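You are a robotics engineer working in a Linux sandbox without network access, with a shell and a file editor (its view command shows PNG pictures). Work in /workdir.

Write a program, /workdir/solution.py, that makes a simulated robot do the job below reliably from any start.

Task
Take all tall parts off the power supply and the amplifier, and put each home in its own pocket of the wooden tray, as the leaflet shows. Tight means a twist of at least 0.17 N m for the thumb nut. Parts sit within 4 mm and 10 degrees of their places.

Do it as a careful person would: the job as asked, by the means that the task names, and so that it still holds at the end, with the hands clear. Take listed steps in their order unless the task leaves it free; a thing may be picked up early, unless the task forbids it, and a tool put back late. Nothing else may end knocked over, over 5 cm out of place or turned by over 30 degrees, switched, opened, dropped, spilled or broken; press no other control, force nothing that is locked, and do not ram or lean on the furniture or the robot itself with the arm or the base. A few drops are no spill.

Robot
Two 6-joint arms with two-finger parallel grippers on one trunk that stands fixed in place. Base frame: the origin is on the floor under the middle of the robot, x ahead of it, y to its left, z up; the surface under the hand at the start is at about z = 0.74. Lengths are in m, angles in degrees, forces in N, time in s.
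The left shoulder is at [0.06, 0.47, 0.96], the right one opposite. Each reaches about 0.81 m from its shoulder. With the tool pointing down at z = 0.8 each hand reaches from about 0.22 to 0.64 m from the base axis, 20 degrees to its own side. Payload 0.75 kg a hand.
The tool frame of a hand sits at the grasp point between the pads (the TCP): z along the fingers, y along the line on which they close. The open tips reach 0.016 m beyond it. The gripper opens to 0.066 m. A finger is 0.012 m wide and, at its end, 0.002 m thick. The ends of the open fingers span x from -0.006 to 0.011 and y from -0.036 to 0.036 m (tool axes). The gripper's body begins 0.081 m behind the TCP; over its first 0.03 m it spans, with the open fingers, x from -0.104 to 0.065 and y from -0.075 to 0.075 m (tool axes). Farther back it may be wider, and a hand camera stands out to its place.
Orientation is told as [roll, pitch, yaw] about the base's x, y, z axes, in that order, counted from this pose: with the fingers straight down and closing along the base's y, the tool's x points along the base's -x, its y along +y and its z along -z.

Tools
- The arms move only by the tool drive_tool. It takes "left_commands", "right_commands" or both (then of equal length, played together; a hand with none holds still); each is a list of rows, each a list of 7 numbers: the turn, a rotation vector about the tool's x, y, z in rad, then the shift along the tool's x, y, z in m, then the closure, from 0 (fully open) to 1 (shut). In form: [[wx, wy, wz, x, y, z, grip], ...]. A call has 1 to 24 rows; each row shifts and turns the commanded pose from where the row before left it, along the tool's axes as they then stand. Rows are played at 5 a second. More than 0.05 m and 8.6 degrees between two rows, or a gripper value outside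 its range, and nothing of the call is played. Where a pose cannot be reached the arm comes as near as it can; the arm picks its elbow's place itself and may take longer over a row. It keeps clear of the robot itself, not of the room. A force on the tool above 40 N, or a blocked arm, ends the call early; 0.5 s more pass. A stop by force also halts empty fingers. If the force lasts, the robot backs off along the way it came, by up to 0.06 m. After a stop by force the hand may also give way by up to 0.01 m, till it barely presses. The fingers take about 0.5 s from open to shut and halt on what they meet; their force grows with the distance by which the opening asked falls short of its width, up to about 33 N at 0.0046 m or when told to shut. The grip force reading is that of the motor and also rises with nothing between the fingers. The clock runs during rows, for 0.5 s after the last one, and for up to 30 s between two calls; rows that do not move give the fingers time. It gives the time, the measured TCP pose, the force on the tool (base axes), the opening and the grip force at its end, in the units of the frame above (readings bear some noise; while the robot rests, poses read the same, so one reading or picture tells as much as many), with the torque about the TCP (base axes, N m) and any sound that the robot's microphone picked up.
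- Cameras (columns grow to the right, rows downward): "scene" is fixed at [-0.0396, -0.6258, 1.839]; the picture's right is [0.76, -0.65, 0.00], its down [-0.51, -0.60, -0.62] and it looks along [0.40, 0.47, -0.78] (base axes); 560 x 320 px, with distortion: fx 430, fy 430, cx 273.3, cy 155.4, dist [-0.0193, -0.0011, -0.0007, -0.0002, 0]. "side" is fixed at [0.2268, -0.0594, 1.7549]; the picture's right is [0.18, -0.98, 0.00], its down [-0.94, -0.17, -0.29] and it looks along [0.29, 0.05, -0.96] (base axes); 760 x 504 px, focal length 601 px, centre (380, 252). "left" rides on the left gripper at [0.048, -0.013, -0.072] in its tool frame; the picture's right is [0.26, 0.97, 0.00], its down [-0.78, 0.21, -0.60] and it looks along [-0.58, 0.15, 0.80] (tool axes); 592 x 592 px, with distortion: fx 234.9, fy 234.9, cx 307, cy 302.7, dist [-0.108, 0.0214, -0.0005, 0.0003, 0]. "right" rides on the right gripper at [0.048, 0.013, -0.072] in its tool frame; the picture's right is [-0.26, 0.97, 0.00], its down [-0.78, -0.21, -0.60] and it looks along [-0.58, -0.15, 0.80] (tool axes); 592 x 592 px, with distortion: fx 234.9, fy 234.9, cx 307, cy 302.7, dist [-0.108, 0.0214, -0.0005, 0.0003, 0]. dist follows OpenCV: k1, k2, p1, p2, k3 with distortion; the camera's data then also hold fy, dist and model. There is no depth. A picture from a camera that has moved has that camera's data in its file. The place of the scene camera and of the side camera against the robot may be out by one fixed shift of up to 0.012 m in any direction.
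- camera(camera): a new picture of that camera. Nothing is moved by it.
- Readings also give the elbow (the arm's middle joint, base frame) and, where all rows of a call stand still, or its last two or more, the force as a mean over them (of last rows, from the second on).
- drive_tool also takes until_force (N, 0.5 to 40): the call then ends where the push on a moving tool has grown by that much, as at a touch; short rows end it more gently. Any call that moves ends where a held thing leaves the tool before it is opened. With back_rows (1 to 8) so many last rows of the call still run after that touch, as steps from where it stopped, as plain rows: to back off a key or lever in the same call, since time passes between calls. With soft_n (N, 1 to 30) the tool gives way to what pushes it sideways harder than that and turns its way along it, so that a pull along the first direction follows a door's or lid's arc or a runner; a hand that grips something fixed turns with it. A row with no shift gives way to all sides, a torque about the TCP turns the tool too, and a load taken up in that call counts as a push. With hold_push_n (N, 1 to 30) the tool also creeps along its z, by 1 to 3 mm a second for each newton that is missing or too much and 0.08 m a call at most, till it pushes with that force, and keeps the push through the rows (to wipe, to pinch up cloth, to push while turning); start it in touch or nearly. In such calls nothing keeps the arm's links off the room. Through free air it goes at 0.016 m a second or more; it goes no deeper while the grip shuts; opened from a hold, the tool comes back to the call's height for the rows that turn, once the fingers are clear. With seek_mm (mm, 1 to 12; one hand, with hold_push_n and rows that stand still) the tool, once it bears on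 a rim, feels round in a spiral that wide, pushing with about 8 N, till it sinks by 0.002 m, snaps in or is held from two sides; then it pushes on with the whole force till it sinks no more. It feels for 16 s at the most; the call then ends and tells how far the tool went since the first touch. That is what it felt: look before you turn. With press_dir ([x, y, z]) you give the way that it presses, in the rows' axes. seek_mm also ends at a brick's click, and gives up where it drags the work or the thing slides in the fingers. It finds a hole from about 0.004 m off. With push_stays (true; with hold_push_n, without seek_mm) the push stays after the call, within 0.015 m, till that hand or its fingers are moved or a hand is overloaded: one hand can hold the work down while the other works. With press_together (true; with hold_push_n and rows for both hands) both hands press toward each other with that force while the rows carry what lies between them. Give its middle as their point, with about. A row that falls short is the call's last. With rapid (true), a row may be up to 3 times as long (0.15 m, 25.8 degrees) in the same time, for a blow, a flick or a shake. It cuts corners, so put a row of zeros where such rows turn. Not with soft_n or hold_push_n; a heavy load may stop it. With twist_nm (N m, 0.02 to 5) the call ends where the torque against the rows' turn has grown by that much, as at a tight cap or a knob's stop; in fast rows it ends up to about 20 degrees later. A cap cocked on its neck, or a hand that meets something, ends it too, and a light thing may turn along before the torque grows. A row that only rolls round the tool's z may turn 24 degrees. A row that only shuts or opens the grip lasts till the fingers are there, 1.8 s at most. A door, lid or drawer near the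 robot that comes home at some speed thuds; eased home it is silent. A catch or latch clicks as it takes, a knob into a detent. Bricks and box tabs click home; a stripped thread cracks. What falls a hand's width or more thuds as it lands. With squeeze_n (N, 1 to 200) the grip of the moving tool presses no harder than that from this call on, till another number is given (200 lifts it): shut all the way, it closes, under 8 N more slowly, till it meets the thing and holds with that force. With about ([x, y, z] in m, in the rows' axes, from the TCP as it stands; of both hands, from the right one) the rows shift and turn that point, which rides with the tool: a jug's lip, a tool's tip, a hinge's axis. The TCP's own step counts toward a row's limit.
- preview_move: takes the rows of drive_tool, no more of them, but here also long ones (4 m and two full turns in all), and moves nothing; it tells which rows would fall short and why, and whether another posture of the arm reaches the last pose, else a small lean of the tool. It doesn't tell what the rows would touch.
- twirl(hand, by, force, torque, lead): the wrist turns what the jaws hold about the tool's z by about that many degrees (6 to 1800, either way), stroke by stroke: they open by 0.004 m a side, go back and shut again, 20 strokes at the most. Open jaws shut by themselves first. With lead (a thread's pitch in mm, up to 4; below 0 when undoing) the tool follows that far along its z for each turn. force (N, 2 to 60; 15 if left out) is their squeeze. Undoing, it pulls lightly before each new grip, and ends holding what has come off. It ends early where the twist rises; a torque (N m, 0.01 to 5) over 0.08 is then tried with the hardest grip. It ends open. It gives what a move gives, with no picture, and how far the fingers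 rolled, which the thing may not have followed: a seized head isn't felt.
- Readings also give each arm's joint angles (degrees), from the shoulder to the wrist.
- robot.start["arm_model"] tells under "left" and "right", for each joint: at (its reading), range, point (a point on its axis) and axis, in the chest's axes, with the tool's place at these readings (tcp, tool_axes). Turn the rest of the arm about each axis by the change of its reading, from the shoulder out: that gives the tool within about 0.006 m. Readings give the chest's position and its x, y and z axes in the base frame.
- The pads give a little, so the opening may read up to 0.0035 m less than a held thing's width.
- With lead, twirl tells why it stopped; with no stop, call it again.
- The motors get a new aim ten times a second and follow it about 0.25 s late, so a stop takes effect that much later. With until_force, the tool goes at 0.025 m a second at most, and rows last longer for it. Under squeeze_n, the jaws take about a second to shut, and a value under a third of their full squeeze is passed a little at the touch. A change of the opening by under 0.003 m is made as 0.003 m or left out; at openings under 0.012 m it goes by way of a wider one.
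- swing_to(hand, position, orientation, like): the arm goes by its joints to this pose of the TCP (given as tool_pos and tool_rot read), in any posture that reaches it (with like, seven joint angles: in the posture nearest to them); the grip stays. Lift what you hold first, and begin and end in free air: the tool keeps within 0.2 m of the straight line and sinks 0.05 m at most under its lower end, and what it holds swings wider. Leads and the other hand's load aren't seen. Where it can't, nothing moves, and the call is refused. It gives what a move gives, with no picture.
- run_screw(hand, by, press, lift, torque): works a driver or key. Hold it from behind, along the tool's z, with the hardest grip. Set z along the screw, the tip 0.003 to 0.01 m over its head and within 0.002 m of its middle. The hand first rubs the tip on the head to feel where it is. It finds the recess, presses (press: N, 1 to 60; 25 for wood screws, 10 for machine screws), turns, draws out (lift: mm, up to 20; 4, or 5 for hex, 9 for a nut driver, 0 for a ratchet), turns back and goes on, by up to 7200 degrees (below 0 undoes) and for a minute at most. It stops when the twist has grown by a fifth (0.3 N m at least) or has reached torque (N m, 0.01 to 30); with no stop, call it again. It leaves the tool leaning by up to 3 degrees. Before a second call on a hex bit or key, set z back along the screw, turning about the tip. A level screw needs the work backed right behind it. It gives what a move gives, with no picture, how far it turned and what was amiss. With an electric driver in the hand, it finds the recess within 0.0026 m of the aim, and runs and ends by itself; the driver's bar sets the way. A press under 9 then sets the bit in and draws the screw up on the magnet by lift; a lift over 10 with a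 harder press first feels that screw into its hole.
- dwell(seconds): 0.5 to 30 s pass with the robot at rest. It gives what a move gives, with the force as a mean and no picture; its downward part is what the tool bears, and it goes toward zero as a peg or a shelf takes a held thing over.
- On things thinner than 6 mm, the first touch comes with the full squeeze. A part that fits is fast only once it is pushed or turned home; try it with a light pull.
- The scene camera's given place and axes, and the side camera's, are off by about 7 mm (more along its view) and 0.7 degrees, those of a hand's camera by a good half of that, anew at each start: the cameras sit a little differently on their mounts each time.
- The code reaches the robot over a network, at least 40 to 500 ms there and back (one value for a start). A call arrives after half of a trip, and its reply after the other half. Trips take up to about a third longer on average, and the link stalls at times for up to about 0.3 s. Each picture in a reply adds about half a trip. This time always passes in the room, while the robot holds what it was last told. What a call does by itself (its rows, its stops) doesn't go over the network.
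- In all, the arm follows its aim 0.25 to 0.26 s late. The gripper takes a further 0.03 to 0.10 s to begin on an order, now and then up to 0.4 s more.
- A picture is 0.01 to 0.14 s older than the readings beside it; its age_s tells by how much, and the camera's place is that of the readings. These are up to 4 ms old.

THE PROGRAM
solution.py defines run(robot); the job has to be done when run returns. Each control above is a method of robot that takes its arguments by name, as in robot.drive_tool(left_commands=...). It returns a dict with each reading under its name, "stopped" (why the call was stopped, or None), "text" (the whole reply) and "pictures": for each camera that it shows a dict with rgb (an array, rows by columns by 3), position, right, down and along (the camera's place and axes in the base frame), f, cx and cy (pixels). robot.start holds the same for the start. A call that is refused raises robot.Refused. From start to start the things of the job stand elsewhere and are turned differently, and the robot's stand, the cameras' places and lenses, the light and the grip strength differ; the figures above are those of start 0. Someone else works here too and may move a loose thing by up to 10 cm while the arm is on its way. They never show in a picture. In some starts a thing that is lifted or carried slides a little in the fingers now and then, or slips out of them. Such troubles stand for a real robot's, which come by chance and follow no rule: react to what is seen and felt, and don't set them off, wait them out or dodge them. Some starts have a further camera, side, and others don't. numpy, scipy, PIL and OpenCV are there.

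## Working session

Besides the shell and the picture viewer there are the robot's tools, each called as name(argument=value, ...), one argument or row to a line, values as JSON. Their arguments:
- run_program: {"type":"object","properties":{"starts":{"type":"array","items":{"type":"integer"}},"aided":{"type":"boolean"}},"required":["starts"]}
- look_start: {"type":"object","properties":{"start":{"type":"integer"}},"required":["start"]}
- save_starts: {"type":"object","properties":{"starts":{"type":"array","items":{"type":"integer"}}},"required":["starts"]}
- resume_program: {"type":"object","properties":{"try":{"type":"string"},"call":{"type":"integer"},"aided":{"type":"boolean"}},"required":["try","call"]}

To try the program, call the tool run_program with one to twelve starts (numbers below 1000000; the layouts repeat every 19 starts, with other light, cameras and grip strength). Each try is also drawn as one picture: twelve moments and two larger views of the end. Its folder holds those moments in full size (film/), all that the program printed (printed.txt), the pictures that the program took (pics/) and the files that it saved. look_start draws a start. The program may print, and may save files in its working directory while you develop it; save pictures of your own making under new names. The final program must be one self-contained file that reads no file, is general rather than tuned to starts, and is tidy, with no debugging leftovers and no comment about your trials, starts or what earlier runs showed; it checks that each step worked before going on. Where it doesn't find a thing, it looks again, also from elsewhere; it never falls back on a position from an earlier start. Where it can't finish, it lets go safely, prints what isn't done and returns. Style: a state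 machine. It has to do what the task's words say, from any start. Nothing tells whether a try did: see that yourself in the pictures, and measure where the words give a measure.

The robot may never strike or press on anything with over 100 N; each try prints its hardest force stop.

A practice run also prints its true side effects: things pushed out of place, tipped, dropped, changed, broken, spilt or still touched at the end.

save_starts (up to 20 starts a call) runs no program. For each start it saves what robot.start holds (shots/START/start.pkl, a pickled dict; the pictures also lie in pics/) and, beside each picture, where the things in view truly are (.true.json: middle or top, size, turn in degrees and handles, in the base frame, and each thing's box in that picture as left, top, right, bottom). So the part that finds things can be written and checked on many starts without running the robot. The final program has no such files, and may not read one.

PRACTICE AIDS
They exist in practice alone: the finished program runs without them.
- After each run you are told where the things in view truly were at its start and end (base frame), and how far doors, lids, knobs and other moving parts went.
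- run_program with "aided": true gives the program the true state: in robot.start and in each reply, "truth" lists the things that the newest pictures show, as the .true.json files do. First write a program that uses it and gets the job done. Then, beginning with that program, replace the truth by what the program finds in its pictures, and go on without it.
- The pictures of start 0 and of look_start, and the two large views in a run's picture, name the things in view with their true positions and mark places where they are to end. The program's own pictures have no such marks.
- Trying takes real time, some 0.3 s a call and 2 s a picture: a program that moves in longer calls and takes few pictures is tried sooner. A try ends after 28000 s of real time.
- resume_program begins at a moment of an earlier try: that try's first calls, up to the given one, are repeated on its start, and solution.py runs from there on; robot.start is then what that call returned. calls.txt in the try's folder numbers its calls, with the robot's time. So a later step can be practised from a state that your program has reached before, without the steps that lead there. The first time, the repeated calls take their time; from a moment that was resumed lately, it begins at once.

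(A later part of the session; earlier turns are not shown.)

run_program(
  starts=[1,3],
)

```text
start 1: the program ran to its end; ended at 1784 s after 805 calls; force stops 0; side effects: none; picture: runs/012_start1/film.png
truly, at the start (base frame, m): pocket tray middle [0.484, -0.019, 0.746], turned -85.0 degrees; main transformer middle [0.51, 0.383, 0.764], turned -90.0 degrees; little choke middle [0.578, 0.3, 0.76], turned -90.0 degrees; little choke middle [0.442, 0.3, 0.76], turned -90.0 degrees; wide ring coil middle [0.51, 0.3, 0.755], turned -90.0 degrees; narrow ring coil middle [0.442, -0.291, 0.753], turned -90.0 degrees; narrow ring coil middle [0.442, -0.399, 0.753], turned -90.0 degrees; long cooling block middle [0.566, -0.291, 0.764], turned -90.0 degrees; long cooling block middle [0.566, -0.399, 0.764], turned -90.0 degrees; short cooling block middle [0.465, -0.345, 0.759], turned -90.0 degrees; fat capacitor middle [0.58, -0.345, 0.765], turned -90.0 degrees; fat capacitor middle [0.526, -0.345, 0.765], turned -90.0 degrees; slim capacitor middle [0.499, -0.291, 0.759], turned -90.0 degrees; slim capacitor middle [0.499, -0.399, 0.759], turned -90.0 degrees; shield cover middle [0.573, 0.506, 0.761], turned 76.0 degrees; steel brace middle [0.51, 0.383, 0.793], turned -90.0 degrees
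truly, at the end (base frame, m): pocket tray middle [0.485, -0.02, 0.746], turned -85.0 degrees; main transformer middle [0.503, 0.17, 0.763], turned -85.0 degrees; little choke middle [0.508, 0.116, 0.759], turned -85.0 degrees; little choke middle [0.514, 0.068, 0.759], turned -85.0 degrees; wide ring coil middle [0.441, 0.165, 0.755], turned -112.0 degrees; narrow ring coil middle [0.452, 0.063, 0.753], turned 140.0 degrees; narrow ring coil middle [0.448, 0.109, 0.753], turned -104.0 degrees; long cooling block middle [0.501, -0.097, 0.763], turned -85.0 degrees; long cooling block middle [0.504, -0.135, 0.763], turned -85.0 degrees; short cooling block middle [0.459, -0.18, 0.758], turned -85.0 degrees; fat capacitor middle [0.542, -0.174, 0.764], turned -70.0 degrees; fat capacitor middle [0.501, -0.178, 0.764], turned -69.0 degrees; slim capacitor middle [0.532, -0.211, 0.758], turned -70.0 degrees; slim capacitor middle [0.489, -0.215, 0.758], turned -69.0 degrees; shield cover middle [0.529, 0.004, 0.767], turned 95.0 degrees; steel brace middle [0.389, -0.028, 0.744], turned 179.0 degrees
grip: the fingers didn't close on the brace
grip: the fingers didn't get down round the narrow coil
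grip: the fingers didn't get down round the narrow coil
grip: the fingers didn't get down round the narrow coil
set_down: the wide coil doesn't go into its pocket
set_down: the wide coil doesn't go into its pocket
Not in the tray: brace

start 3: the program ran to its end; ended at 1590 s after 769 calls; force stops 0; side effects: none; picture: runs/012_start3/film.png
truly, at the start (base frame, m): pocket tray middle [0.479, -0.017, 0.746], turned -84.0 degrees; main transformer middle [0.51, 0.383, 0.764], turned -90.0 degrees; little choke middle [0.578, 0.3, 0.76], turned -90.0 degrees; little choke middle [0.442, 0.3, 0.76], turned -90.0 degrees; wide ring coil middle [0.51, 0.3, 0.755], turned -90.0 degrees; narrow ring coil middle [0.442, -0.291, 0.753], turned -90.0 degrees; narrow ring coil middle [0.442, -0.399, 0.753], turned -90.0 degrees; long cooling block middle [0.566, -0.291, 0.764], turned -90.0 degrees; long cooling block middle [0.566, -0.399, 0.764], turned -90.0 degrees; short cooling block middle [0.465, -0.345, 0.759], turned -90.0 degrees; fat capacitor middle [0.58, -0.345, 0.765], turned -90.0 degrees; fat capacitor middle [0.526, -0.345, 0.765], turned -90.0 degrees; slim capacitor middle [0.499, -0.291, 0.759], turned -90.0 degrees; slim capacitor middle [0.499, -0.399, 0.759], turned -90.0 degrees; shield cover middle [0.733, 0.351, 0.761], turned -71.0 degrees; steel brace middle [0.51, 0.383, 0.793], turned -90.0 degrees
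truly, at the end (base frame, m): pocket tray middle [0.478, -0.016, 0.746], turned -84.0 degrees; main transformer middle [0.495, 0.174, 0.763], turned -84.0 degrees; little choke middle [0.501, 0.119, 0.759], turned -84.0 degrees; little choke middle [0.506, 0.072, 0.759], turned -84.0 degrees; wide ring coil middle [0.432, 0.167, 0.755], turned -113.0 degrees; narrow ring coil middle [0.443, 0.064, 0.753], turned -98.0 degrees; narrow ring coil middle [0.44, 0.112, 0.753], turned -100.0 degrees; long cooling block middle [0.495, -0.093, 0.763], turned -84.0 degrees; long cooling block middle [0.5, -0.13, 0.763], turned -84.0 degrees; short cooling block middle [0.457, -0.175, 0.758], turned -84.0 degrees; fat capacitor middle [0.54, -0.166, 0.764], turned -68.0 degrees; fat capacitor middle [0.499, -0.171, 0.764], turned -69.0 degrees; slim capacitor middle [0.53, -0.206, 0.758], turned -68.0 degrees; slim capacitor middle [0.487, -0.211, 0.758], turned -66.0 degrees; shield cover middle [0.779, 0.317, 0.761], turned -71.0 degrees; steel brace middle [0.492, -0.053, 0.75], turned 96.0 degrees
set_down: the nut doesn't go into its pocket
set_down: the long block doesn't go into its pocket
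set_down: the long block doesn't go into its pocket
Not in the tray: cover
```

```bash
cd /workdir; tail -1 runs/012_start1/log.txt; du -sh runs/012_start1; grep -v "miss\|mark" runs/012_start1/log.txt | awk 'NR<125' | cut -c1-140
```

```text
real 1079 cpu 78
208M	runs/012_start1
  survey 0 t 0
    fit cover [16, 18, 20, 22] 0.66 814 | 1.2 0.0 -1.9 | 0.1 -0.4 0.5
    fit cover [16, 18, 20, 22] 0.31 525 | 2.3 1.6 2.1 | -1.5 -0.3 5.2
    fit cover [16, 18, 20, 22] 0.37 821 | 3.3 -1.2 -4.9 | 0.4 1.0 2.1
    fit cover [16, 18, 20, 22] 0.20 542 | -1.8 0.1 -3.1 | 1.5 -1.6 -0.3
    fit cover [16, 18, 20, 22] 0.28 540 | -1.8 -4.5 0.1 | -10.4 2.3 4.4
    fit cover [16, 18, 20, 22] 0.37 823 | 3.1 2.8 -4.7 | 0.3 0.9 -12.9
    fit cover [16, 18, 20, 22] 0.23 522 | -2.8 -3.8 -1.7 | -8.2 -0.2 1.2
    fit cover [16, 18, 20, 22] 0.27 527 | 0.4 1.6 1.2 | -17.5 3.4 2.6
    fit cover [16, 18, 20, 22] 0.24 509 | -1.4 2.6 -2.3 | 5.9 0.8 4.6
    fit cover [16, 18, 20, 22] 0.20 944 | -1.1 -6.1 0.1 | -3.1 0.8 1.5
    hunt cover [16, 18, 20, 22] 12s ('0.66', 814, [0.5741, 0.5081, 0.7596], 'tilt 0 yaw 75')
   tray [ 0.4863 -0.0175  0.752 ] -84.48
   supply [0.5109 0.3461 0.7466] -89.75
   amplifier [ 0.5136 -0.3441  0.7466] -89.79
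   leaflet (array([0.668, 0.041, 0.74 ]), -2.8)
CHOOSE 41 t 100
  search 41 t 100
    fit cover [44, 46, 49] 0.49 802 | -0.9 -0.8 1.3 | -0.0 0.5 0.7
    fit cover [44, 46, 49] 0.48 562 | 1.1 1.5 -0.8 | 0.5 -0.0 1.2
    fit cover [44, 46, 49] 0.29 494 | -1.7 -4.9 -0.3 | -1.7 -7.4 1.1
    fit cover [44, 46, 49] 0.50 802 | 1.1 1.2 -0.5 | -0.1 0.2 1.2
    fit cover [44, 46, 49] 0.27 737 | 4.0 -0.6 -4.0 | -2.9 0.1 1.0
    fit cover [44, 46, 49] 0.26 611 | -1.2 0.3 -0.2 | -4.2 0.8 -12.4
    fit cover [44, 46, 49] 0.48 499 | 3.8 0.9 0.6 | -1.7 -12.7 0.2
    fit cover [44, 46, 49] 0.31 454 | -1.4 -2.7 0.1 | -7.0 1.3 -0.2
    fit cover [44, 46, 49] 0.41 448 | 0.7 -0.7 -2.3 | -1.7 -10.7 0.2
    fit cover [44, 46, 49] 0.34 462 | -0.8 1.0 2.0 | -1.8 -2.3 0.1
    fit cover [44, 46, 49] 0.22 688 | 5.1 -1.5 -3.9 | 4.1 6.9 2.7
    hunt cover [44, 46, 49] 16s ('0.50', 802, [0.5732, 0.5073, 0.761], 'tilt 0 yaw 76')
CHOOSE 49 t 137
  => cover loose left lean -30 cost 2.4 (-20, 43.8, 57, 51)
  reach 49 t 137
    fit cover [52] 0.54 182 | 0.6 0.3 -0.7 | 0.1 -0.1 -0.2
  grip 52 t 162
    held 59 0.61 171 | -0.0 0.4 1.1 | 0.6 -0.1 0.2
  pull 59 t 173
  carry 61 t 178
    held 64 0.61 169 | -0.1 0.5 0.9 | 0.6 -1.1 0.2
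  set_down 64 t 187
  release 68 t 195
    fit cover [73] 0.65 182 | 1.6 -0.3 -0.8 | 0.1 -0.1 0.4
CHOOSE 73 t 202
  => nut mounted left lean 0 cost 3.0 [0.479 0.089 0.752]
  reach 73 t 202
    fit nut [75] 0.70 76 | 0.1 0.0 -0.1 | -0.0 0.0 -0.0
  unscrew 75 t 209
  carry 153 t 446
    held 156 0.53 55 | -0.2 0.3 -0.9 | 0.2 0.5 0.0
  set_down 156 t 454
  release 158 t 459
    fit nut [163] 0.60 77 | -0.3 0.6 -0.1 | -0.0 0.0 -0.0
CHOOSE 163 t 465
  => nut loose left lean 10 cost 0.2 (-20, -43, 18, 18)
  reach 163 t 465
    fit nut [165] 0.72 77 | 0.0 0.2 -0.1 | 0.0 0.1 -0.0
  grip 165 t 468
    held 172 0.65 61 | -0.9 0.4 -0.9 | -0.0 0.3 0.1
  pull 172 t 478
  carry 174 t 483
    held 176 0.68 61 | -0.8 0.4 -0.9 | -0.0 0.4 0.1
  set_down 176 t 486
  release 180 t 494
    fit nut [185] 0.68 77 | 1.6 0.2 0.0 | 0.0 0.1 -0.0
CHOOSE 185 t 501
  => nut mounted left lean 0 cost 3.6 [0.419 0.032 0.752]
  reach 185 t 501
    fit nut [187] 0.66 77 | 0.5 0.0 -0.1 | -0.0 0.0 -0.0
  unscrew 187 t 507
  carry 264 t 738
    held 267 0.58 51 | -0.4 0.3 -0.7 | 0.0 0.9 -0.0
  set_down 267 t 748
  release 269 t 753
    fit nut [274] 0.68 77 | 0.1 0.2 -0.1 | -0.0 0.0 -0.0
CHOOSE 274 t 759
  => nut loose right lean 20 cost 0.8 (-20, -6.1, 18, 18)
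  reach 274 t 759
    fit nut [277] 0.60 81 | 0.2 0.4 0.0 | -0.1 0.1 0.0
  grip 277 t 770
    held 283 0.60 62 | 0.2 -0.1 -0.2 | 0.1 0.5 -0.0
  pull 283 t 780
  carry 285 t 784
    held 287 0.55 62 | 0.0 -0.1 0.2 | 0.1 0.4 -0.0
  set_down 287 t 787
  release 291 t 796
    fit nut [296] 0.64 77 | 0.3 1.3 -0.0 | -0.0 0.1 -0.0
CHOOSE 296 t 804
  => brace mounted left lean 10 cost 4.7 [ 0.376 -0.03   0.74 ]
  reach 296 t 804
    fit brace [299] 0.66 219 | 0.7 -0.0 -0.0 | 0.1 0.1 -0.0
  grip 299 t 813
    held 307 0.54 130 | 3.3 0.2 -2.3 | -0.1 -1.3 0.2
  pull 307 t 826
  carry 309 t 831
    held 311 0.59 138 | -0.9 0.7 0.8 | 0.6 -0.8 -0.2
  set_down 311 t 836
  release 313 t 842
    fit brace [318] 0.59 219 | -0.3 0.4 -0.1 | 0.0 -0.3 0.2
CHOOSE 318 t 848
  => brace loose right lean -10 cost 1.7 (39, 8, 21, 123)
  reach 318 t 848
    fit brace [321] 0.55 138 | -0.4 1.2 -0.0 | -0.0 0.0 0.0
  grip 321 t 859
  !! grip brace 329 the fingers didn't close on the brace
  recover 329 t 874
CHOOSE 330 t 878
  search 330 t 878
    fit brace [333, 335, 338] 0.25 644 | 8.7 -0.9 4.1 | 2.1 -2.7 -3.4
    fit brace [333, 335, 338] 0.59 644 | 0.6 0.3 0.9 | -0.0 0.3 -1.7
    fit brace [333, 335, 338] 0.37 644 | -3.7 -3.3 -0.1 | -8.4 5.9 0.2
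    fit brace [333, 335, 338] 0.37 644 | -3.9 -5.8 -0.4 | -8.3 6.4 0.1
    fit brace [333, 335, 338] 0.37 598 | -3.9 -1.1 -1.0 | -9.7 7.5 -0.7
    fit brace [333, 335, 338] 0.50 631 | 1.0 -2.6 1.0 | 0.0 0.6 -1.7
    fit brace [333, 335, 338] 0.59 567 | 3.1 -0.5 -3.5 | -0.7 20.3 5.5
    fit brace [333, 335, 338] 0.35 558 | -4.3 -1.9 0.5 | -9.3 7.2 -0.5
    fit brace [333, 335, 338] 0.36 509 | -0.3 -1.2 -1.5 | -4.7 6.2 3.7
    fit brace [333, 335, 338] 0.34 644 | 1.4 4.4 -1.0 | 3.9 -2.1 0.1
    fit brace [333, 335, 338] 0.44 575 | -0.1 1.0 1.2 | 2.7 4.8 7.5
    hunt brace [333, 335, 338] 8s ('0.59', 567, [0.4144, -0.0124, 0.7525], 'tilt 20 yaw 6')
CHOOSE 338 t 896
  => narrow coil mounted right lean -30 cost 3.1 (-84, -26.2, 37.3, 37.3)
  reach 338 t 896
    fit narrow coil [340] 0.55 50 | 0.2 0.7 -0.1 | 0.0 -0.0 0.0
  grip 340 t 910
```

View /workdir/runs/012_start1/film.png

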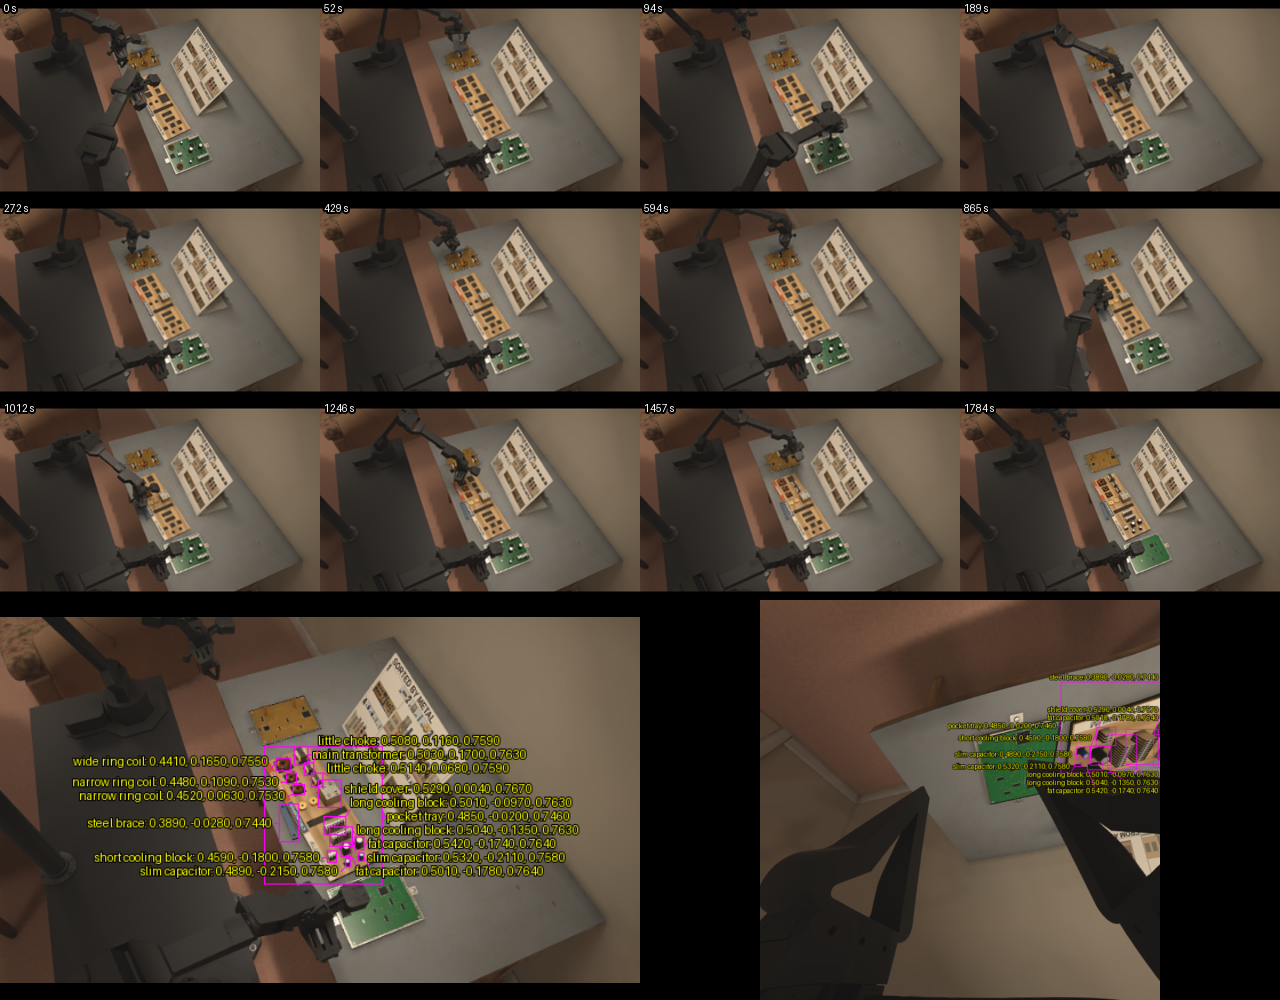

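```bash
cd /workdir && wc -l src/*.py && cat src/g_states.py
```

```text
  214 src/a_geometry.py
  340 src/b_models.py
  370 src/c_vision.py
  162 src/d_arm.py
  286 src/e_plan.py
  212 src/f_job.py
  266 src/g_states.py
 1850 total
# ---------------------------------------------------------------- the job, as a state machine

State = enum.Enum("State", "SURVEY CHOOSE SEARCH REACH UNSCREW GRIP PULL CARRY SET_DOWN RELEASE "
                           "INSPECT RECOVER FINISH DONE")

MOST_TRIES = 10
SEEN = 0.3
NUT_STROKE, NUT_PITCH, MOST_STROKES = 300 * DEG, 1 * MM, 16


def squared(grasp, planned):
    """The grasp once the fingers have centred the part and turned it square to their pads."""
    about = pose(None, PINCH)
    off = twist_of(inv(planned @ about) @ grasp @ about)
    return planned @ about @ step_of(off * (1, 0, 1, 0, 1, 0)) @ inv(about)


class Job(Workplace):
    """Each state is the method of its name, which gives the next state."""

    def __init__(self, robot):
        super().__init__(robot)
        self.refused = robot.Refused
        self.part = self.leg = self.arm = None

    def run(self):
        state = State.SURVEY
        while state is not State.DONE:
            try:
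                state = getattr(self, state.name.lower())()
            except (Trouble, self.refused) as trouble:
                print(f"{state.name.lower()}: {trouble}")
                state = State.DONE if state is State.FINISH else State.RECOVER

    def survey(self):
        """Calibrates both arms and finds tray, boards, leaflet and cover."""
        for arm in self.arms.values():
            self.park(arm)
        views = {}
        for hand, arm in self.arms.items():
            views[hand] = self.calibrate(arm, "tray", TRAY_VIEWS) + self.calibrate(arm, BOARD_OF[hand], BOARD_VIEWS)
        self.bench.leaflet = self.find_leaflet(views["left"] + views["right"])
        cover = self.bench.parts[-1]
        fit = self.hunt(cover, views["left"][-4:], self.calibration.landmark("supply")[:3, 3], 0.27, True)
        if fit:
            self.bench.put(cover, fit.pose, "lost")
        return State.CHOOSE

    def choose(self):
        """Plans the next carry: of the part in hand's reach if it isn't home yet, else by the leaflet's order."""
        order = list(KINDS.values())
        parts = [part for part in self.bench.parts
                 if part.state != "home" and part.tries < MOST_TRIES and self.bench.is_free(part)]
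        parts.sort(key=lambda part: (part.state != "lost", part is not self.part, order.index(part.kind)))
        for kind, group in itertools.groupby(parts, lambda part: (part.kind, part.state)):
            group = list(group)
            if group[0].state == "lost":
                self.part = group[0]
                return State.SEARCH
            leg, part = min(((Planner(self.bench, part).plan(), part) for part in group), key=lambda o: o[0].cost)
            if np.isfinite(leg.cost):
                self.part, self.leg, self.arm = part, leg, self.arms[leg.hand]
                part.tries += 1
                return State.REACH
        return State.INSPECT

    def search(self):
        """Looks for a part whose place isn't known, first where it was last."""
        part = self.part
        part.tries += 1
        last = self.bench.pose_of(part)
        middle = np.r_[apply(last, part.kind.middle)[:2], TRAY_Z]
        views = self.look_round(middle)
        fit = self.fit_part(part, views, last, 2.5, 5)
        if fit.support < 0.5:
            fit = self.hunt(part, views, middle, 0.1)
        if fit and fit.support > SEEN:
            self.bench.put(part, fit.pose, "loose")
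        else:
            part.tries = MOST_TRIES
        return State.CHOOSE

    def reach(self):
        """Brings the hand over the part and makes sure that the part is there."""
        arm, part = self.arm, self.part
        expected = self.bench.pose_of(part)
        self.travel(arm, self.above(arm, expected @ self.leg.grasp, 0.035, FULL_GAP))
        if arm.closure > 0:
            arm.open(FULL_GAP)
        view = self.look(arm)
        expected = self.bench.pose_of(part)
        fit = self.fit_part(part, [view], expected, (1.5, 1.5, 0.4), (0.5, 0.5, 2))
        if part.state == "mounted":
            return State.UNSCREW if part.kind.name == "nut" else State.GRIP
        if fit.support < SEEN:
            part.state = "lost"
            return State.CHOOSE
        self.bench.put(part, fit.pose, "loose")
        return State.GRIP

    def close_on(self, grasp):
        """Lowers the open fingers round the part and shuts them."""
        arm, part, width = self.arm, self.part, self.leg.width
        goal = self.bench.pose_of(part) @ grasp
        arm.move(goal, 0.006)
        arm.settle(goal, FINGER_TIP, 1.5 * MM, 1.2 * MM, 2)
        if arm.miss(goal, FINGER_TIP)[2] > 3.5 * MM:
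            raise Trouble(f"the fingers didn't get down round the {part.kind.name}")
        arm.shut()
        if not -4.5 * MM < arm.gap - width < 2 * MM:
            raise Trouble(f"the fingers didn't close on the {part.kind.name}")
        arm.hold = Hold(part.kind, squared(inv(self.bench.pose_of(part)) @ arm.tool, grasp), arm.gap)

    def come_over(self, grasp):
        """Narrows the fingers and brings their tips to just above the part."""
        arm, T = self.arm, self.bench.pose_of(self.part)
        arm.open(self.leg.width + 2 * PLAY + MM)
        tips = apply(T @ grasp, both_fingers(arm.gap))[:, 2].min()
        over = raised(T @ grasp, apply(T, self.part.kind.corners)[:, 2].max() - tips + 4 * MM)
        arm.move(over)
        arm.settle(over, FINGER_TIP, 2 * MM, 3 * MM, 2)

    def grip(self):
        self.come_over(self.leg.grasp)
        self.close_on(self.leg.grasp)
        self.fit_held(self.arm, self.arm.picture(), (2.5, 0.4, 2.5), (1, 6, 1))
        return State.PULL

    def unscrew(self):
        """Turns the nut stroke by stroke, till it follows a light pull."""
        arm, part = self.arm, self.part

        def grasp_at(spin):
            turn = arm.joints(self.bench.pose_of(part) @ self.leg.grasp)[5] - spin
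            return pose(rot_z(turn)) @ self.leg.grasp

        def arc(start):
            return [arm.joints(self.bench.pose_of(part) @ grasp_at(spin))
                    for spin in np.linspace(start, -start, 38)[1:]]

        half = NUT_STROKE / 2
        self.travel(arm, self.above(arm, self.bench.pose_of(part) @ grasp_at(half), 0.02))
        self.come_over(grasp_at(half))
        for _ in range(MOST_STROKES):
            self.close_on(grasp_at(half))
            arm.follow(arc(half), free=False)
            part.local = raised(part.local, NUT_PITCH * NUT_STROKE / (2 * math.pi))
            if self.rises(arm.tool, (0.006, 0.012)):
                part.state = "held"
                return State.CARRY
            arm.play([arm.neutral()])
            arm.open(self.leg.width + 2 * PLAY + 2 * MM)
            arm.follow(arc(-half), free=False)
        raise Trouble("the nut doesn't come off")

    def rises(self, start, heights):
        """Whether the hand follows upward pulls to each of these heights."""
        for height in heights:
            self.arm.move(raised(start, height), 0.004, free=False)
            if self.arm.tool[2, 3] - start[2, 3] < height * 0.5:
                return False
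        return True

    def pull(self):
        """Draws the part straight off its seat, rocking it if it holds on."""
        arm, start = self.arm, self.arm.tool
        about = pose(None, PINCH)
        for height, rock in ((0.01, 0), (0.012, 3), (0.012, -3), (0.016, 5), (0.016, -5), (0.02, 7), (0.02, -7)):
            arm.move(raised(start @ about @ pose(rot_x(rock * DEG)) @ inv(about), height), 0.004, free=False)
            if arm.tool[2, 3] - start[2, 3] > 0.6 * height:
                self.part.state = "held"
                arm.move(self.above(arm, start, 0.02), 0.008, free=False)
                return State.CARRY
        raise Trouble(f"the {self.part.kind.name} doesn't come off")

    def carry(self):
        """Takes the part over its goal and checks the goal and how the part sits in the fingers."""
        arm = self.arm
        self.base = self.bench.base_at(self.leg.goal[:3, 3])
        if self.part.kind.name == "nut":
            self.leg.grasp = arm.hold.grasp
            self.leg = Planner(self.bench, self.part).plan(self.leg)
            self.base = self.bench.base_at(self.leg.goal[:3, 3])
        self.local = inv(self.calibration.landmark(self.base)) @ self.leg.goal
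        self.travel(arm, self.above(arm, self.leg.goal @ arm.hold.grasp, 0.025))
        view = self.look(arm)
        if view.landmarks["tray"] is False:
            self.find_landmark(arm, "tray")
            self.leg.grasp = arm.hold.grasp
            self.leg = Planner(self.bench, self.part).plan(self.leg)
            return State.CARRY
        self.fit_held(arm, view, (2.5, 0.4, 2.5), (1, 6, 1))
        return State.SET_DOWN

    def set_down(self):
        """Lowers the part till it bears; its height then tells whether it is in its pocket."""
        arm, grasp = self.arm, self.arm.hold.grasp
        depth = POCKET_DEPTH if self.leg.pocket else 0
        fall = fall_into_pocket(grasp) if self.leg.pocket else 0
        foot = inv(grasp)[:3, 3]
        for nudge in np.array([(0, 0), (0, 0), (0, 0), (1, 1), (-1, -1), (1, -1), (-1, 1), (0, 0)]) * MM:
            goal = shifted(self.calibration.landmark(self.base) @ self.local @ grasp, np.r_[nudge, 0])
            over = raised(goal, depth + 3 * MM)
            arm.move(over, 0.008)
            arm.settle(over, foot, (0.8 if depth else 2.5) * MM, 2 * MM, 2)
            arm.move(raised(goal, fall - 3 * MM), 0.003, free=False)
            height = arm.miss(goal, foot)[2]
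            if height < fall - 2 * MM:
                arm.move(raised(goal, fall - 5.5 * MM), 0.003, free=False)
            if not depth or height < (fall + depth) / 2:
                return State.RELEASE
            arm.move(raised(goal, 0.018), 0.006, free=False)
            self.fit_held(arm, self.look(arm), (2.5, 0.4, 2.5), (1, 6, 1))
        raise Trouble(f"the {self.part.kind.name} doesn't go into its pocket")

    def release(self):
        """Lets go, rises and looks whether the part stands as it should."""
        arm, part = self.arm, self.part
        arm.play([arm.neutral()])
        goal = self.calibration.landmark(self.base) @ self.local
        if not self.leg.pocket:
            goal = shifted(goal, ((arm.tool @ inv(arm.hold.grasp))[:3, 3] - goal[:3, 3]) * (1, 1, 0))
        arm.open(self.leg.width + 2 * PLAY)
        self.bench.put(part, goal, "home" if self.leg.pocket else "loose", self.leg.pocket)
        arm.move(self.above(arm, arm.tool, 0.035, FULL_GAP), 0.008)
        arm.open(FULL_GAP)
        view = self.look(arm)
        fit = self.fit_part(part, [view], self.bench.pose_of(part), (1, 1, 0.4), (0.5, 0.5, 2))
        if fit.support < SEEN:
            part.state, part.pocket = "lost", None
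        elif not self.leg.pocket:
            self.bench.put(part, fit.pose, "loose")
        return State.CHOOSE

    def inspect(self):
        return State.FINISH

    def recover(self):
        """Gets the hand clear after something went wrong."""
        arm, part = self.arm, self.part
        if arm is None:
            return State.FINISH
        if part.state == "held":
            part.tries += 1
            if arm.holding and part.tries < MOST_TRIES:
                arm.move(self.above(arm, arm.tool, 0.015), 0.008, free=False)
                return State.CARRY
            self.bench.put(part, arm.tool @ inv(arm.hold.grasp), "lost")
        elif part.state != "mounted":
            part.state, part.pocket = "lost", None
        arm.hold = None
        if arm.gap > 5 * MM:
            arm.open(arm.gap + 2 * PLAY)
        arm.move(within_reach(arm, raised(arm.tool, max(0.02, TABLE_Z + 0.11 - arm.tool[2, 3]))), 0.008, free=False)
        return State.CHOOSE

    def finish(self):
        left = [part.kind.name for part in self.bench.parts if part.state != "home"]
        print("Not in the tray: " + ", ".join(left) if left else "All parts are in their pockets.")
        for arm in self.arms.values():
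            self.park(arm)
        return State.DONE


def run(robot):
    Job(robot).run()
```

```bash
cd /workdir && cat src/f_job.py src/d_arm.py
```

```text
# ---------------------------------------------------------------- moving about and looking

def mirrored(hand, x, y, z, heading, lean):
    """A tool pose that is given for the left hand, or its mirror image for the right."""
    s = SIDE[hand]
    return pose(tool_rotation(s * heading * DEG, lean * DEG), (x, s * y, z))


def within_reach(arm, T, reach=0.597):
    """The pose drawn in toward the shoulder, if the arm can't stretch to it."""
    wrist = T[:3, 3] - T[:3, 2] * HAND_LENGTH - arm.shoulder[:3, 3]
    share = math.sqrt(reach ** 2 - wrist[2] ** 2) / math.hypot(wrist[0], wrist[1])
    return shifted(T, np.array([wrist[0], wrist[1], 0]) * min(0, share - 1))


PARKED = (0.33, 0.42, 0.96, 0, 15)
LOOKOUTS = {
    "tray": [(0.41, 0.06, 0.95, -5, 25), (0.45, 0.1, 0.97, -35, 20), (0.36, 0.0, 0.99, -15, 20)],
    "board": [(0.44, 0.34, 0.95, 0, 22), (0.48, 0.3, 0.97, 20, 15), (0.4, 0.42, 0.99, -20, 20)],
}
# Poses for calibrating, as offsets from a landmark's middle.
TRAY_VIEWS = [(-0.02, 0.15, 0.11, -75, 5), (0.0, 0.02, 0.1, -40, 38), (-0.07, 0.13, 0.1, 15, 12),
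              (-0.09, 0.04, 0.11, -110, 10)]
BOARD_VIEWS = [(0.05, 0.0, 0.13, 0, 5), (0.01, -0.05, 0.13, -80, 10), (0.0, 0.05, 0.13, 70, 10)]
SURE = 0.38


class Workplace:
    """The robot at its bench."""

    def __init__(self, robot):
        chest = np.array(robot.start["chest position"])
        self.calibration = Calibration({hand: (chest + robot.start["arm_model"][hand]["point"][1]).round(3)
                                        for hand in HANDS})
        self.arms = {hand: Arm(robot, hand, self.calibration) for hand in HANDS}
        self.bench = Bench(self.calibration)
        self.found = set()

    # ------------------------------------------------------------ moving

    def travel(self, arm, goal):
        """Goes up, across and down, no higher than it takes to clear everything."""
        if not arm.known:
            arm.regain_command()
        other = self.arms[OTHER[arm.hand]]
        if other.known and gap_between(other.tool, mirrored(other.hand, *PARKED))[0] > 0.05 and not arm.parking:
            self.park(other)
        start, points = arm.tool, arm.points()
        relief = Relief(self.bench) if self.found == set(LANDMARKS) else None
        low = min(start[2, 3], goal[2, 3])
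        for rise in np.arange(0, 0.2, 0.008):
            up, down = (within_reach(arm, raised(T, max(0, low + rise - T[2, 3]))) for T in (start, goal))
            across = subdivided(arm.joints(up), arm.joints(down), 0.012, 3 * DEG)
            poses = np.array([up] + [self.calibration.tool(arm.hand, q) for q in across])
            if relief is None or relief.room(poses, points, 14).min() > 12 * MM:
                break
        path = arm.line(start, up, 0.015) + [arm.joints(up)] if gap_between(start, up)[0] > MM else []
        path += subdivided(arm.joints(up), arm.joints(down), 0.035, 7.5 * DEG)
        path += [arm.joints(down)] + arm.line(down, goal, 0.015) if gap_between(down, goal)[0] > MM else []
        arm.follow(path)

    def park(self, arm):
        arm.parking = True
        self.travel(arm, mirrored(arm.hand, *PARKED))
        arm.parking = False

    def above(self, arm, T, least, gap=None):
        """The pose raised by least or more, till the hand is clear of everything."""
        room = Relief(self.bench).room(T[None], arm.points(gap), 14)[0]
        return within_reach(arm, raised(T, max(least, 14 * MM - room)))

    # ------------------------------------------------------------ landmarks

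    def learn_fingers(self, arm, view):
        seen, spread = self.calibration.expect(arm.hand, view.q, "fingers")
        view.fingers = []
        fit = search([(view, [])], finger_shape(view.gap), view.pose @ seen, spread)
        if fit.support > 0.55:
            self.calibration.learn(arm.hand, view.q, "fingers", inv(view.pose) @ fit.pose, fit.information)
        arm.place_view(view)

    def learn_landmark(self, arm, view, name):
        """True if the landmark is where it is expected, False if it isn't, None if it is out of sight."""
        bodies = self.bench.bodies() if self.found == set(LANDMARKS) else []
        if arm.hold:
            bodies += [(body, view.tool @ inv(arm.hold.grasp), 2 * MM) for body in arm.hold.kind.shape.bodies]
        seen, spread = self.calibration.expect(arm.hand, view.q, name)
        if len(view.visible(LANDMARKS[name], view.pose @ seen, bodies)) < 50:
            return None
        fit = search([(view, bodies)], LANDMARKS[name], view.pose @ seen, spread)
        if fit.support < SURE or fit.count < 40:
            return False
        self.calibration.learn(arm.hand, view.q, name, inv(view.pose) @ fit.pose, fit.information)
        arm.place_view(view)
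        return True

    def look(self, arm):
        """Takes a picture and learns from the landmarks in it."""
        view = arm.picture()
        view.landmarks = {name: self.learn_landmark(arm, view, name)
                          for name in ("tray", BOARD_OF[arm.hand]) if name in self.found}
        return view

    def discover(self, view, name):
        """Searches a whole picture for a landmark."""
        if name == "tray":
            middle, size, yaws = (0.5, 0.0), (0.5, 0.5), np.r_[-132:-47:4, 48:133:4]
        else:
            middle, size, yaws = (0.5, 0.345 * SIDE[view.hand]), (0.45, 0.4), np.r_[-110:-69:4]
        _, guess = match_plan(view, name, middle, size, yaws * DEG)
        fit = search([(view, [])], LANDMARKS[name], guess, spread_of([4, 4, 7], [2.2, 2.2, 1.2]), tries=8)
        return fit if fit.support > SURE and fit.count > 80 else None

    def find_landmark(self, arm, name):
        """Looks for a landmark from one lookout after another."""
        for lookout in LOOKOUTS["tray" if name == "tray" else "board"]:
            self.travel(arm, mirrored(arm.hand, *lookout))
            view = arm.picture()
            if not any(entry[0] == arm.hand for entry in self.calibration.history):
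                self.learn_fingers(arm, view)
            fit = self.discover(view, name)
            if fit:
                if name not in self.found or self.found == set(LANDMARKS):
                    self.calibration.set_landmark(name, fit.pose, 0.05, 6 * DEG)
                    self.found.add(name)
                self.calibration.learn(arm.hand, view.q, name, inv(view.pose) @ fit.pose, fit.information)
                return view
        raise Trouble(f"the {name} wasn't found")

    def calibrate(self, arm, name, offsets):
        """Finds a landmark and looks at it from all sides; gives the views."""
        views = [self.find_landmark(arm, name)]
        for offset in offsets:
            self.calibration.reconsider()
            middle = self.calibration.landmark(name)[:3, 3]
            self.travel(arm, within_reach(arm, shifted(mirrored(arm.hand, *offset), middle)))
            views.append(self.look(arm))
        self.calibration.reconsider()
        return views

    def sights(self, views, but=None):
        """The views as the calibration now places them, each with what may stand in its way."""
        for view in views:
            self.arms[view.hand].place_view(view)
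        return [(view, self.bench.bodies(but)) for view in views]

    def find_leaflet(self, views):
        guess = flat_pose(0.69, 0.0, TABLE_Z, 0.0)
        sights = sorted(self.sights(views), key=lambda sight: -len(sight[0].visible(LEAFLET, guess, [])))[:6]
        spread = spread_of([25, 35, 0], [0, 0, 7])[:, [0, 1, 5]]
        rough = [search([sight], LEAFLET, guess, spread).pose for sight in sights[:3]]
        fit = max((refine(sights, LEAFLET, T, spread, reaches=(9, 6, 4, 3, 2)) for T in rough),
                  key=lambda fit: fit.support)
        return fit.pose if fit.support > 0.3 else None

    # ------------------------------------------------------------ parts

    def fit_part(self, part, views, guess, shift, turn):
        """The part's best fit near a guess; shift and turn are spreads along and round the base's axes."""
        spread = spread_of(shift, turn, pose(guess[:3, :3].T, part.kind.middle))
        return search(self.sights(views, part), part.kind.shape, guess, spread)

    def fit_held(self, arm, view, shift, turn):
        """The held part's best fit; shift and turn are spreads along and round the tool's axes."""
        spread = spread_of(shift, turn, arm.hold.grasp @ pose(None, PINCH))
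        return search([(view, [])], arm.hold.kind.shape, view.tool @ inv(arm.hold.grasp), spread)

    def viewpoints(self, point, count):
        """An arm, and poses from which its camera sees a point from sides as far apart as may be."""
        turns = np.array([tool_rotation(heading * DEG, lean * DEG) for heading in range(-180, 180, 20)
                          for lean in (0, 15, 30, 45)])
        poses = np.array([pose(R, point - R[:, 2] * distance) for R in turns for distance in (0.1, 0.13, 0.18)])
        room = Relief(self.bench).room(poses, np.r_[both_fingers(FULL_GAP), BODY_POINTS], 14)
        free = (room > 20 * MM) & (poses[:, 2, 3] > TABLE_Z + 0.095)
        far = 8 * np.linalg.norm(poses[:, :3, 3] - point, axis=1)
        costs = {hand: np.where(free, posture_costs(self.calibration.shoulders[hand], poses) + far, np.inf)
                 for hand in HANDS}
        hand = min(HANDS, key=lambda hand: np.minimum(np.sort(costs[hand])[:40], 20).sum())
        bearings, cost, chosen = unit((poses @ camera_mount(hand))[:, :3, 3] - point), costs[hand], []
        while len(chosen) < count and np.isfinite(cost).any():
            chosen.append(poses[cost.argmin()])
            cost = cost + 5 * np.exp(-(np.linalg.norm(bearings - bearings[cost.argmin()], axis=1) / 0.45) ** 2)
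        return self.arms[hand], chosen

    def look_round(self, point, count=3):
        arm, poses = self.viewpoints(point, count)
        views = []
        for T in poses:
            self.travel(arm, T)
            if arm.closure > 0:
                arm.open(FULL_GAP)
            views.append(self.look(arm))
        return views

    def hunt(self, part, views, middle, reach, upright_only=False):
        """The best fit of a part that lies anywhere within reach of the middle, or None."""
        kind, relief = part.kind, Relief(self.bench, but=part)
        girth = np.ptp(kind.corners, axis=0).min()
        pitch = np.clip(girth / 8, 2 * MM, 4 * MM)
        cells = np.array([(x, y, 0) for x in np.arange(-7.5, 8) for y in np.arange(-7.5, 8)]) * pitch
        steps = np.arange(-math.ceil(reach / 16 / pitch), math.ceil(reach / 16 / pitch) + 1) * 16 * pitch
        tiles = []
        for x, y in itertools.product(steps, steps):
            points = middle + (x, y, 0) + cells
            points[:, 2] = relief.under(points, 5)
            points = points[(np.abs(points[:, 2] - TRAY_Z) < 0.013) & (math.hypot(x, y) < reach + 8 * pitch)]
            tiles += [points] if len(points) else []
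        guesses = sweep(self.sights(views, part), kind.shape, kind.attitudes(15 * DEG, upright_only), tiles, pitch, 10)
        fits = [self.fit_part(part, views, T, 2.5, 5) for T in guesses]
        return max((fit for fit in fits if fit.count > 60), key=lambda fit: fit.support, default=None)


# ---------------------------------------------------------------- driving an arm

FIRM_GRIP = 30


class Trouble(Exception):
    """A step didn't work."""


def usual_lag(q, way):
    """How far each joint rests from its command after moving this way, for its friction."""
    load = gravity_torques(q)[1]
    forth = (-0.15, 0.3 + 0.12 * (load - 8.3), -0.05, -0.2, -0.2, -0.2)
    back = (0.17, 2.3 + 0.27 * (load - 7), 0.8, 0.15, 0.2, 0.2)
    return np.where(way > 0, forth, back) * DEG


def subdivided(a, b, shift, turn):
    """Joint angles from a to b, in steps that move the tool no farther than this."""
    marks = [forward(a + (b - a) * share) for share in np.linspace(0, 1, 7)]
    n = max(1, math.ceil(6 * max(max(np.divide(gap_between(A, B), (shift, turn))) for A, B in zip(marks, marks[1:]))))
    return [a + (b - a) * (k + 1) / n for k in range(n)]


@dataclass
class Hold:
    """What a hand holds: the kind of part, the tool's pose on it and the fingers' opening."""
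    kind: Kind
    grasp: np.ndarray
    gap: float


class Arm:
    """Drives one arm to true poses, making up for its joints' offsets and friction."""
    AT_REST = np.array([0.02, 0.02, 0.04, 0.12, 0.12, 0.2]) * DEG
    LEARNING = np.array([0.3, 0.6, 0.4, 0.1, 0.1, 0.1])

    def __init__(self, robot, hand, calibration):
        self.robot, self.hand, self.calibration = robot, hand, calibration
        self.shoulder = pose(None, calibration.shoulders[hand])
        self.closure, self.command, self.known, self.hold = 0.0, None, False, None
        self.parking = False
        self.way, self.bias = np.ones(6), {1: np.zeros(6), -1: np.zeros(6)}
        self.take(robot.start)
        camera = View(robot.start["pictures"][hand]).pose
        self.given_mount = inv(self.shoulder @ forward(self.q)) @ camera

    def take(self, reply):
        turn = Rotation.from_euler("xyz", reply[self.hand + "_tool_rot"], degrees=True).as_matrix()
        self.q = backward(inv(self.shoulder) @ pose(turn @ FINGERS_DOWN, reply[self.hand + "_tool_pos"]))
        self.gap = reply[self.hand + "_finger_gap"]

    @property
    def tool(self):
        return self.calibration.tool(self.hand, self.q)

    @property
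    def holding(self):
        return self.hold is not None and abs(self.gap - self.hold.gap) < 5 * MM

    def points(self, gap=None):
        """Points on the hand and on what it holds."""
        fingers = both_fingers(self.gap if gap is None else gap)
        load = [apply(inv(self.hold.grasp), self.hold.kind.cloud)] if self.hold else []
        return np.concatenate([fingers, BODY_POINTS] + load)

    def joints(self, T):
        return self.calibration.joints(self.hand, T)

    def picture(self):
        view = View(self.robot.camera(camera=self.hand)["pictures"][self.hand])
        self.q = view.q = backward(inv(self.shoulder) @ view.pose @ inv(self.given_mount))
        view.hand, view.gap = self.hand, self.gap
        self.place_view(view)
        return view

    def place_view(self, view):
        view.tool = self.calibration.tool(self.hand, view.q)
        view.pose = view.tool @ self.calibration.mount(self.hand)
        view.fingers = [(body, view.tool @ pose(None, (0, s * view.gap / 2, 0)), 1.5 * MM)
                        for s in (1, -1) for body in FINGER_BODIES[s]]

    def lag(self, q):
        return usual_lag(q, self.way) + np.where(self.way > 0, self.bias[1], self.bias[-1])

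    def neutral(self):
        """The command under which the arm is least apt to creep from where it stands."""
        return self.q - sum(usual_lag(self.q, np.full(6, way)) + self.bias[way] for way in (1, -1)) / 2

    def regain_command(self):
        """Gives the arm a known command again, about where it stands; for free air only."""
        command = self.neutral()
        T, s = self.shoulder @ forward(command), -SIDE[self.hand]
        like = np.array([s * command[0], command[1], 0, command[2], s * command[3], command[4], s * command[5]])
        angles = Rotation.from_matrix(T[:3, :3] @ FINGERS_DOWN).as_euler("xyz", degrees=True)
        self.take(self.robot.swing_to(hand=self.hand, position=T[:3, 3].tolist(), orientation=angles.tolist(),
                                      like=(like / DEG).tolist()))
        self.command, self.known = command, True

    def play(self, commands, **options):
        """Plays one row for each set of commanded joint angles."""
        rows, before = [], self.command
        for command in commands:
            for q in subdivided(before, command, 0.048, 8.3 * DEG):
                twist = twist_of(inv(forward(before)) @ forward(q))
                rows.append([*twist[3:].tolist(), *twist[:3].tolist(), self.closure])
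                before = q
        for part in np.array_split(rows, math.ceil(len(rows) / 24)):
            reply = self.robot.drive_tool(**{self.hand + "_commands": part.tolist()}, **options)
            self.take(reply)
            if reply["stopped"]:
                self.command, self.known = self.q, False
                raise Trouble(reply["stopped"])
        self.command = before
        if self.hold and not self.holding:
            raise Trouble(f"the {self.hold.kind.name} left the {self.hand} hand")

    def follow(self, path, free=True):
        """Follows joint angles, commanding each joint as far ahead as its friction holds it back.
        In free air the lag that is left is learnt."""
        commands, command, reached, moved = [], self.command, self.q, np.zeros(6, bool)
        for q in path:
            moving = np.abs(q - reached) > self.AT_REST
            self.way = np.where(moving, np.sign(q - reached), self.way)
            if not commands:
                commands.append(np.where(moving, reached - self.lag(reached), command))
            command = np.where(moving, q - self.lag(q), command)
            reached, moved = np.where(moving, q, reached), moved | moving
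            commands.append(command)
        self.play(commands + [command] * 2)
        if free:
            surprise = np.clip(self.q - self.command - self.lag(self.q), -0.6 * DEG, 0.6 * DEG)
            for way in (1, -1):
                self.bias[way] += surprise * self.LEARNING * (moved & (self.way == way))

    def line(self, start, goal, step):
        n = max(1, math.ceil(max(np.divide(gap_between(start, goal), (step, 6 * DEG)))))
        return [self.joints(between(start, goal, (k + 1) / n)) for k in range(n)]

    def move(self, goal, step=0.012, free=True):
        self.follow(self.line(self.tool, goal, step), free)

    def miss(self, goal, point):
        """Where a point that rides with the tool is, less where it should be."""
        return apply(self.tool, point) - apply(goal, point)

    def settle(self, goal, point, across, height, tries=4):
        for _ in range(tries):
            miss = self.miss(goal, point)
            if np.linalg.norm(miss[:2]) < across and abs(miss[2]) < height:
                return
            self.move(goal)

    def open(self, gap):
        self.closure, self.hold = float(np.clip(1 - gap / FULL_GAP, 0, 1)), None
        self.play([self.neutral()])

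    def shut(self):
        self.closure = 1.0
        self.play([self.neutral()] * 2, squeeze_n=FIRM_GRIP)
```

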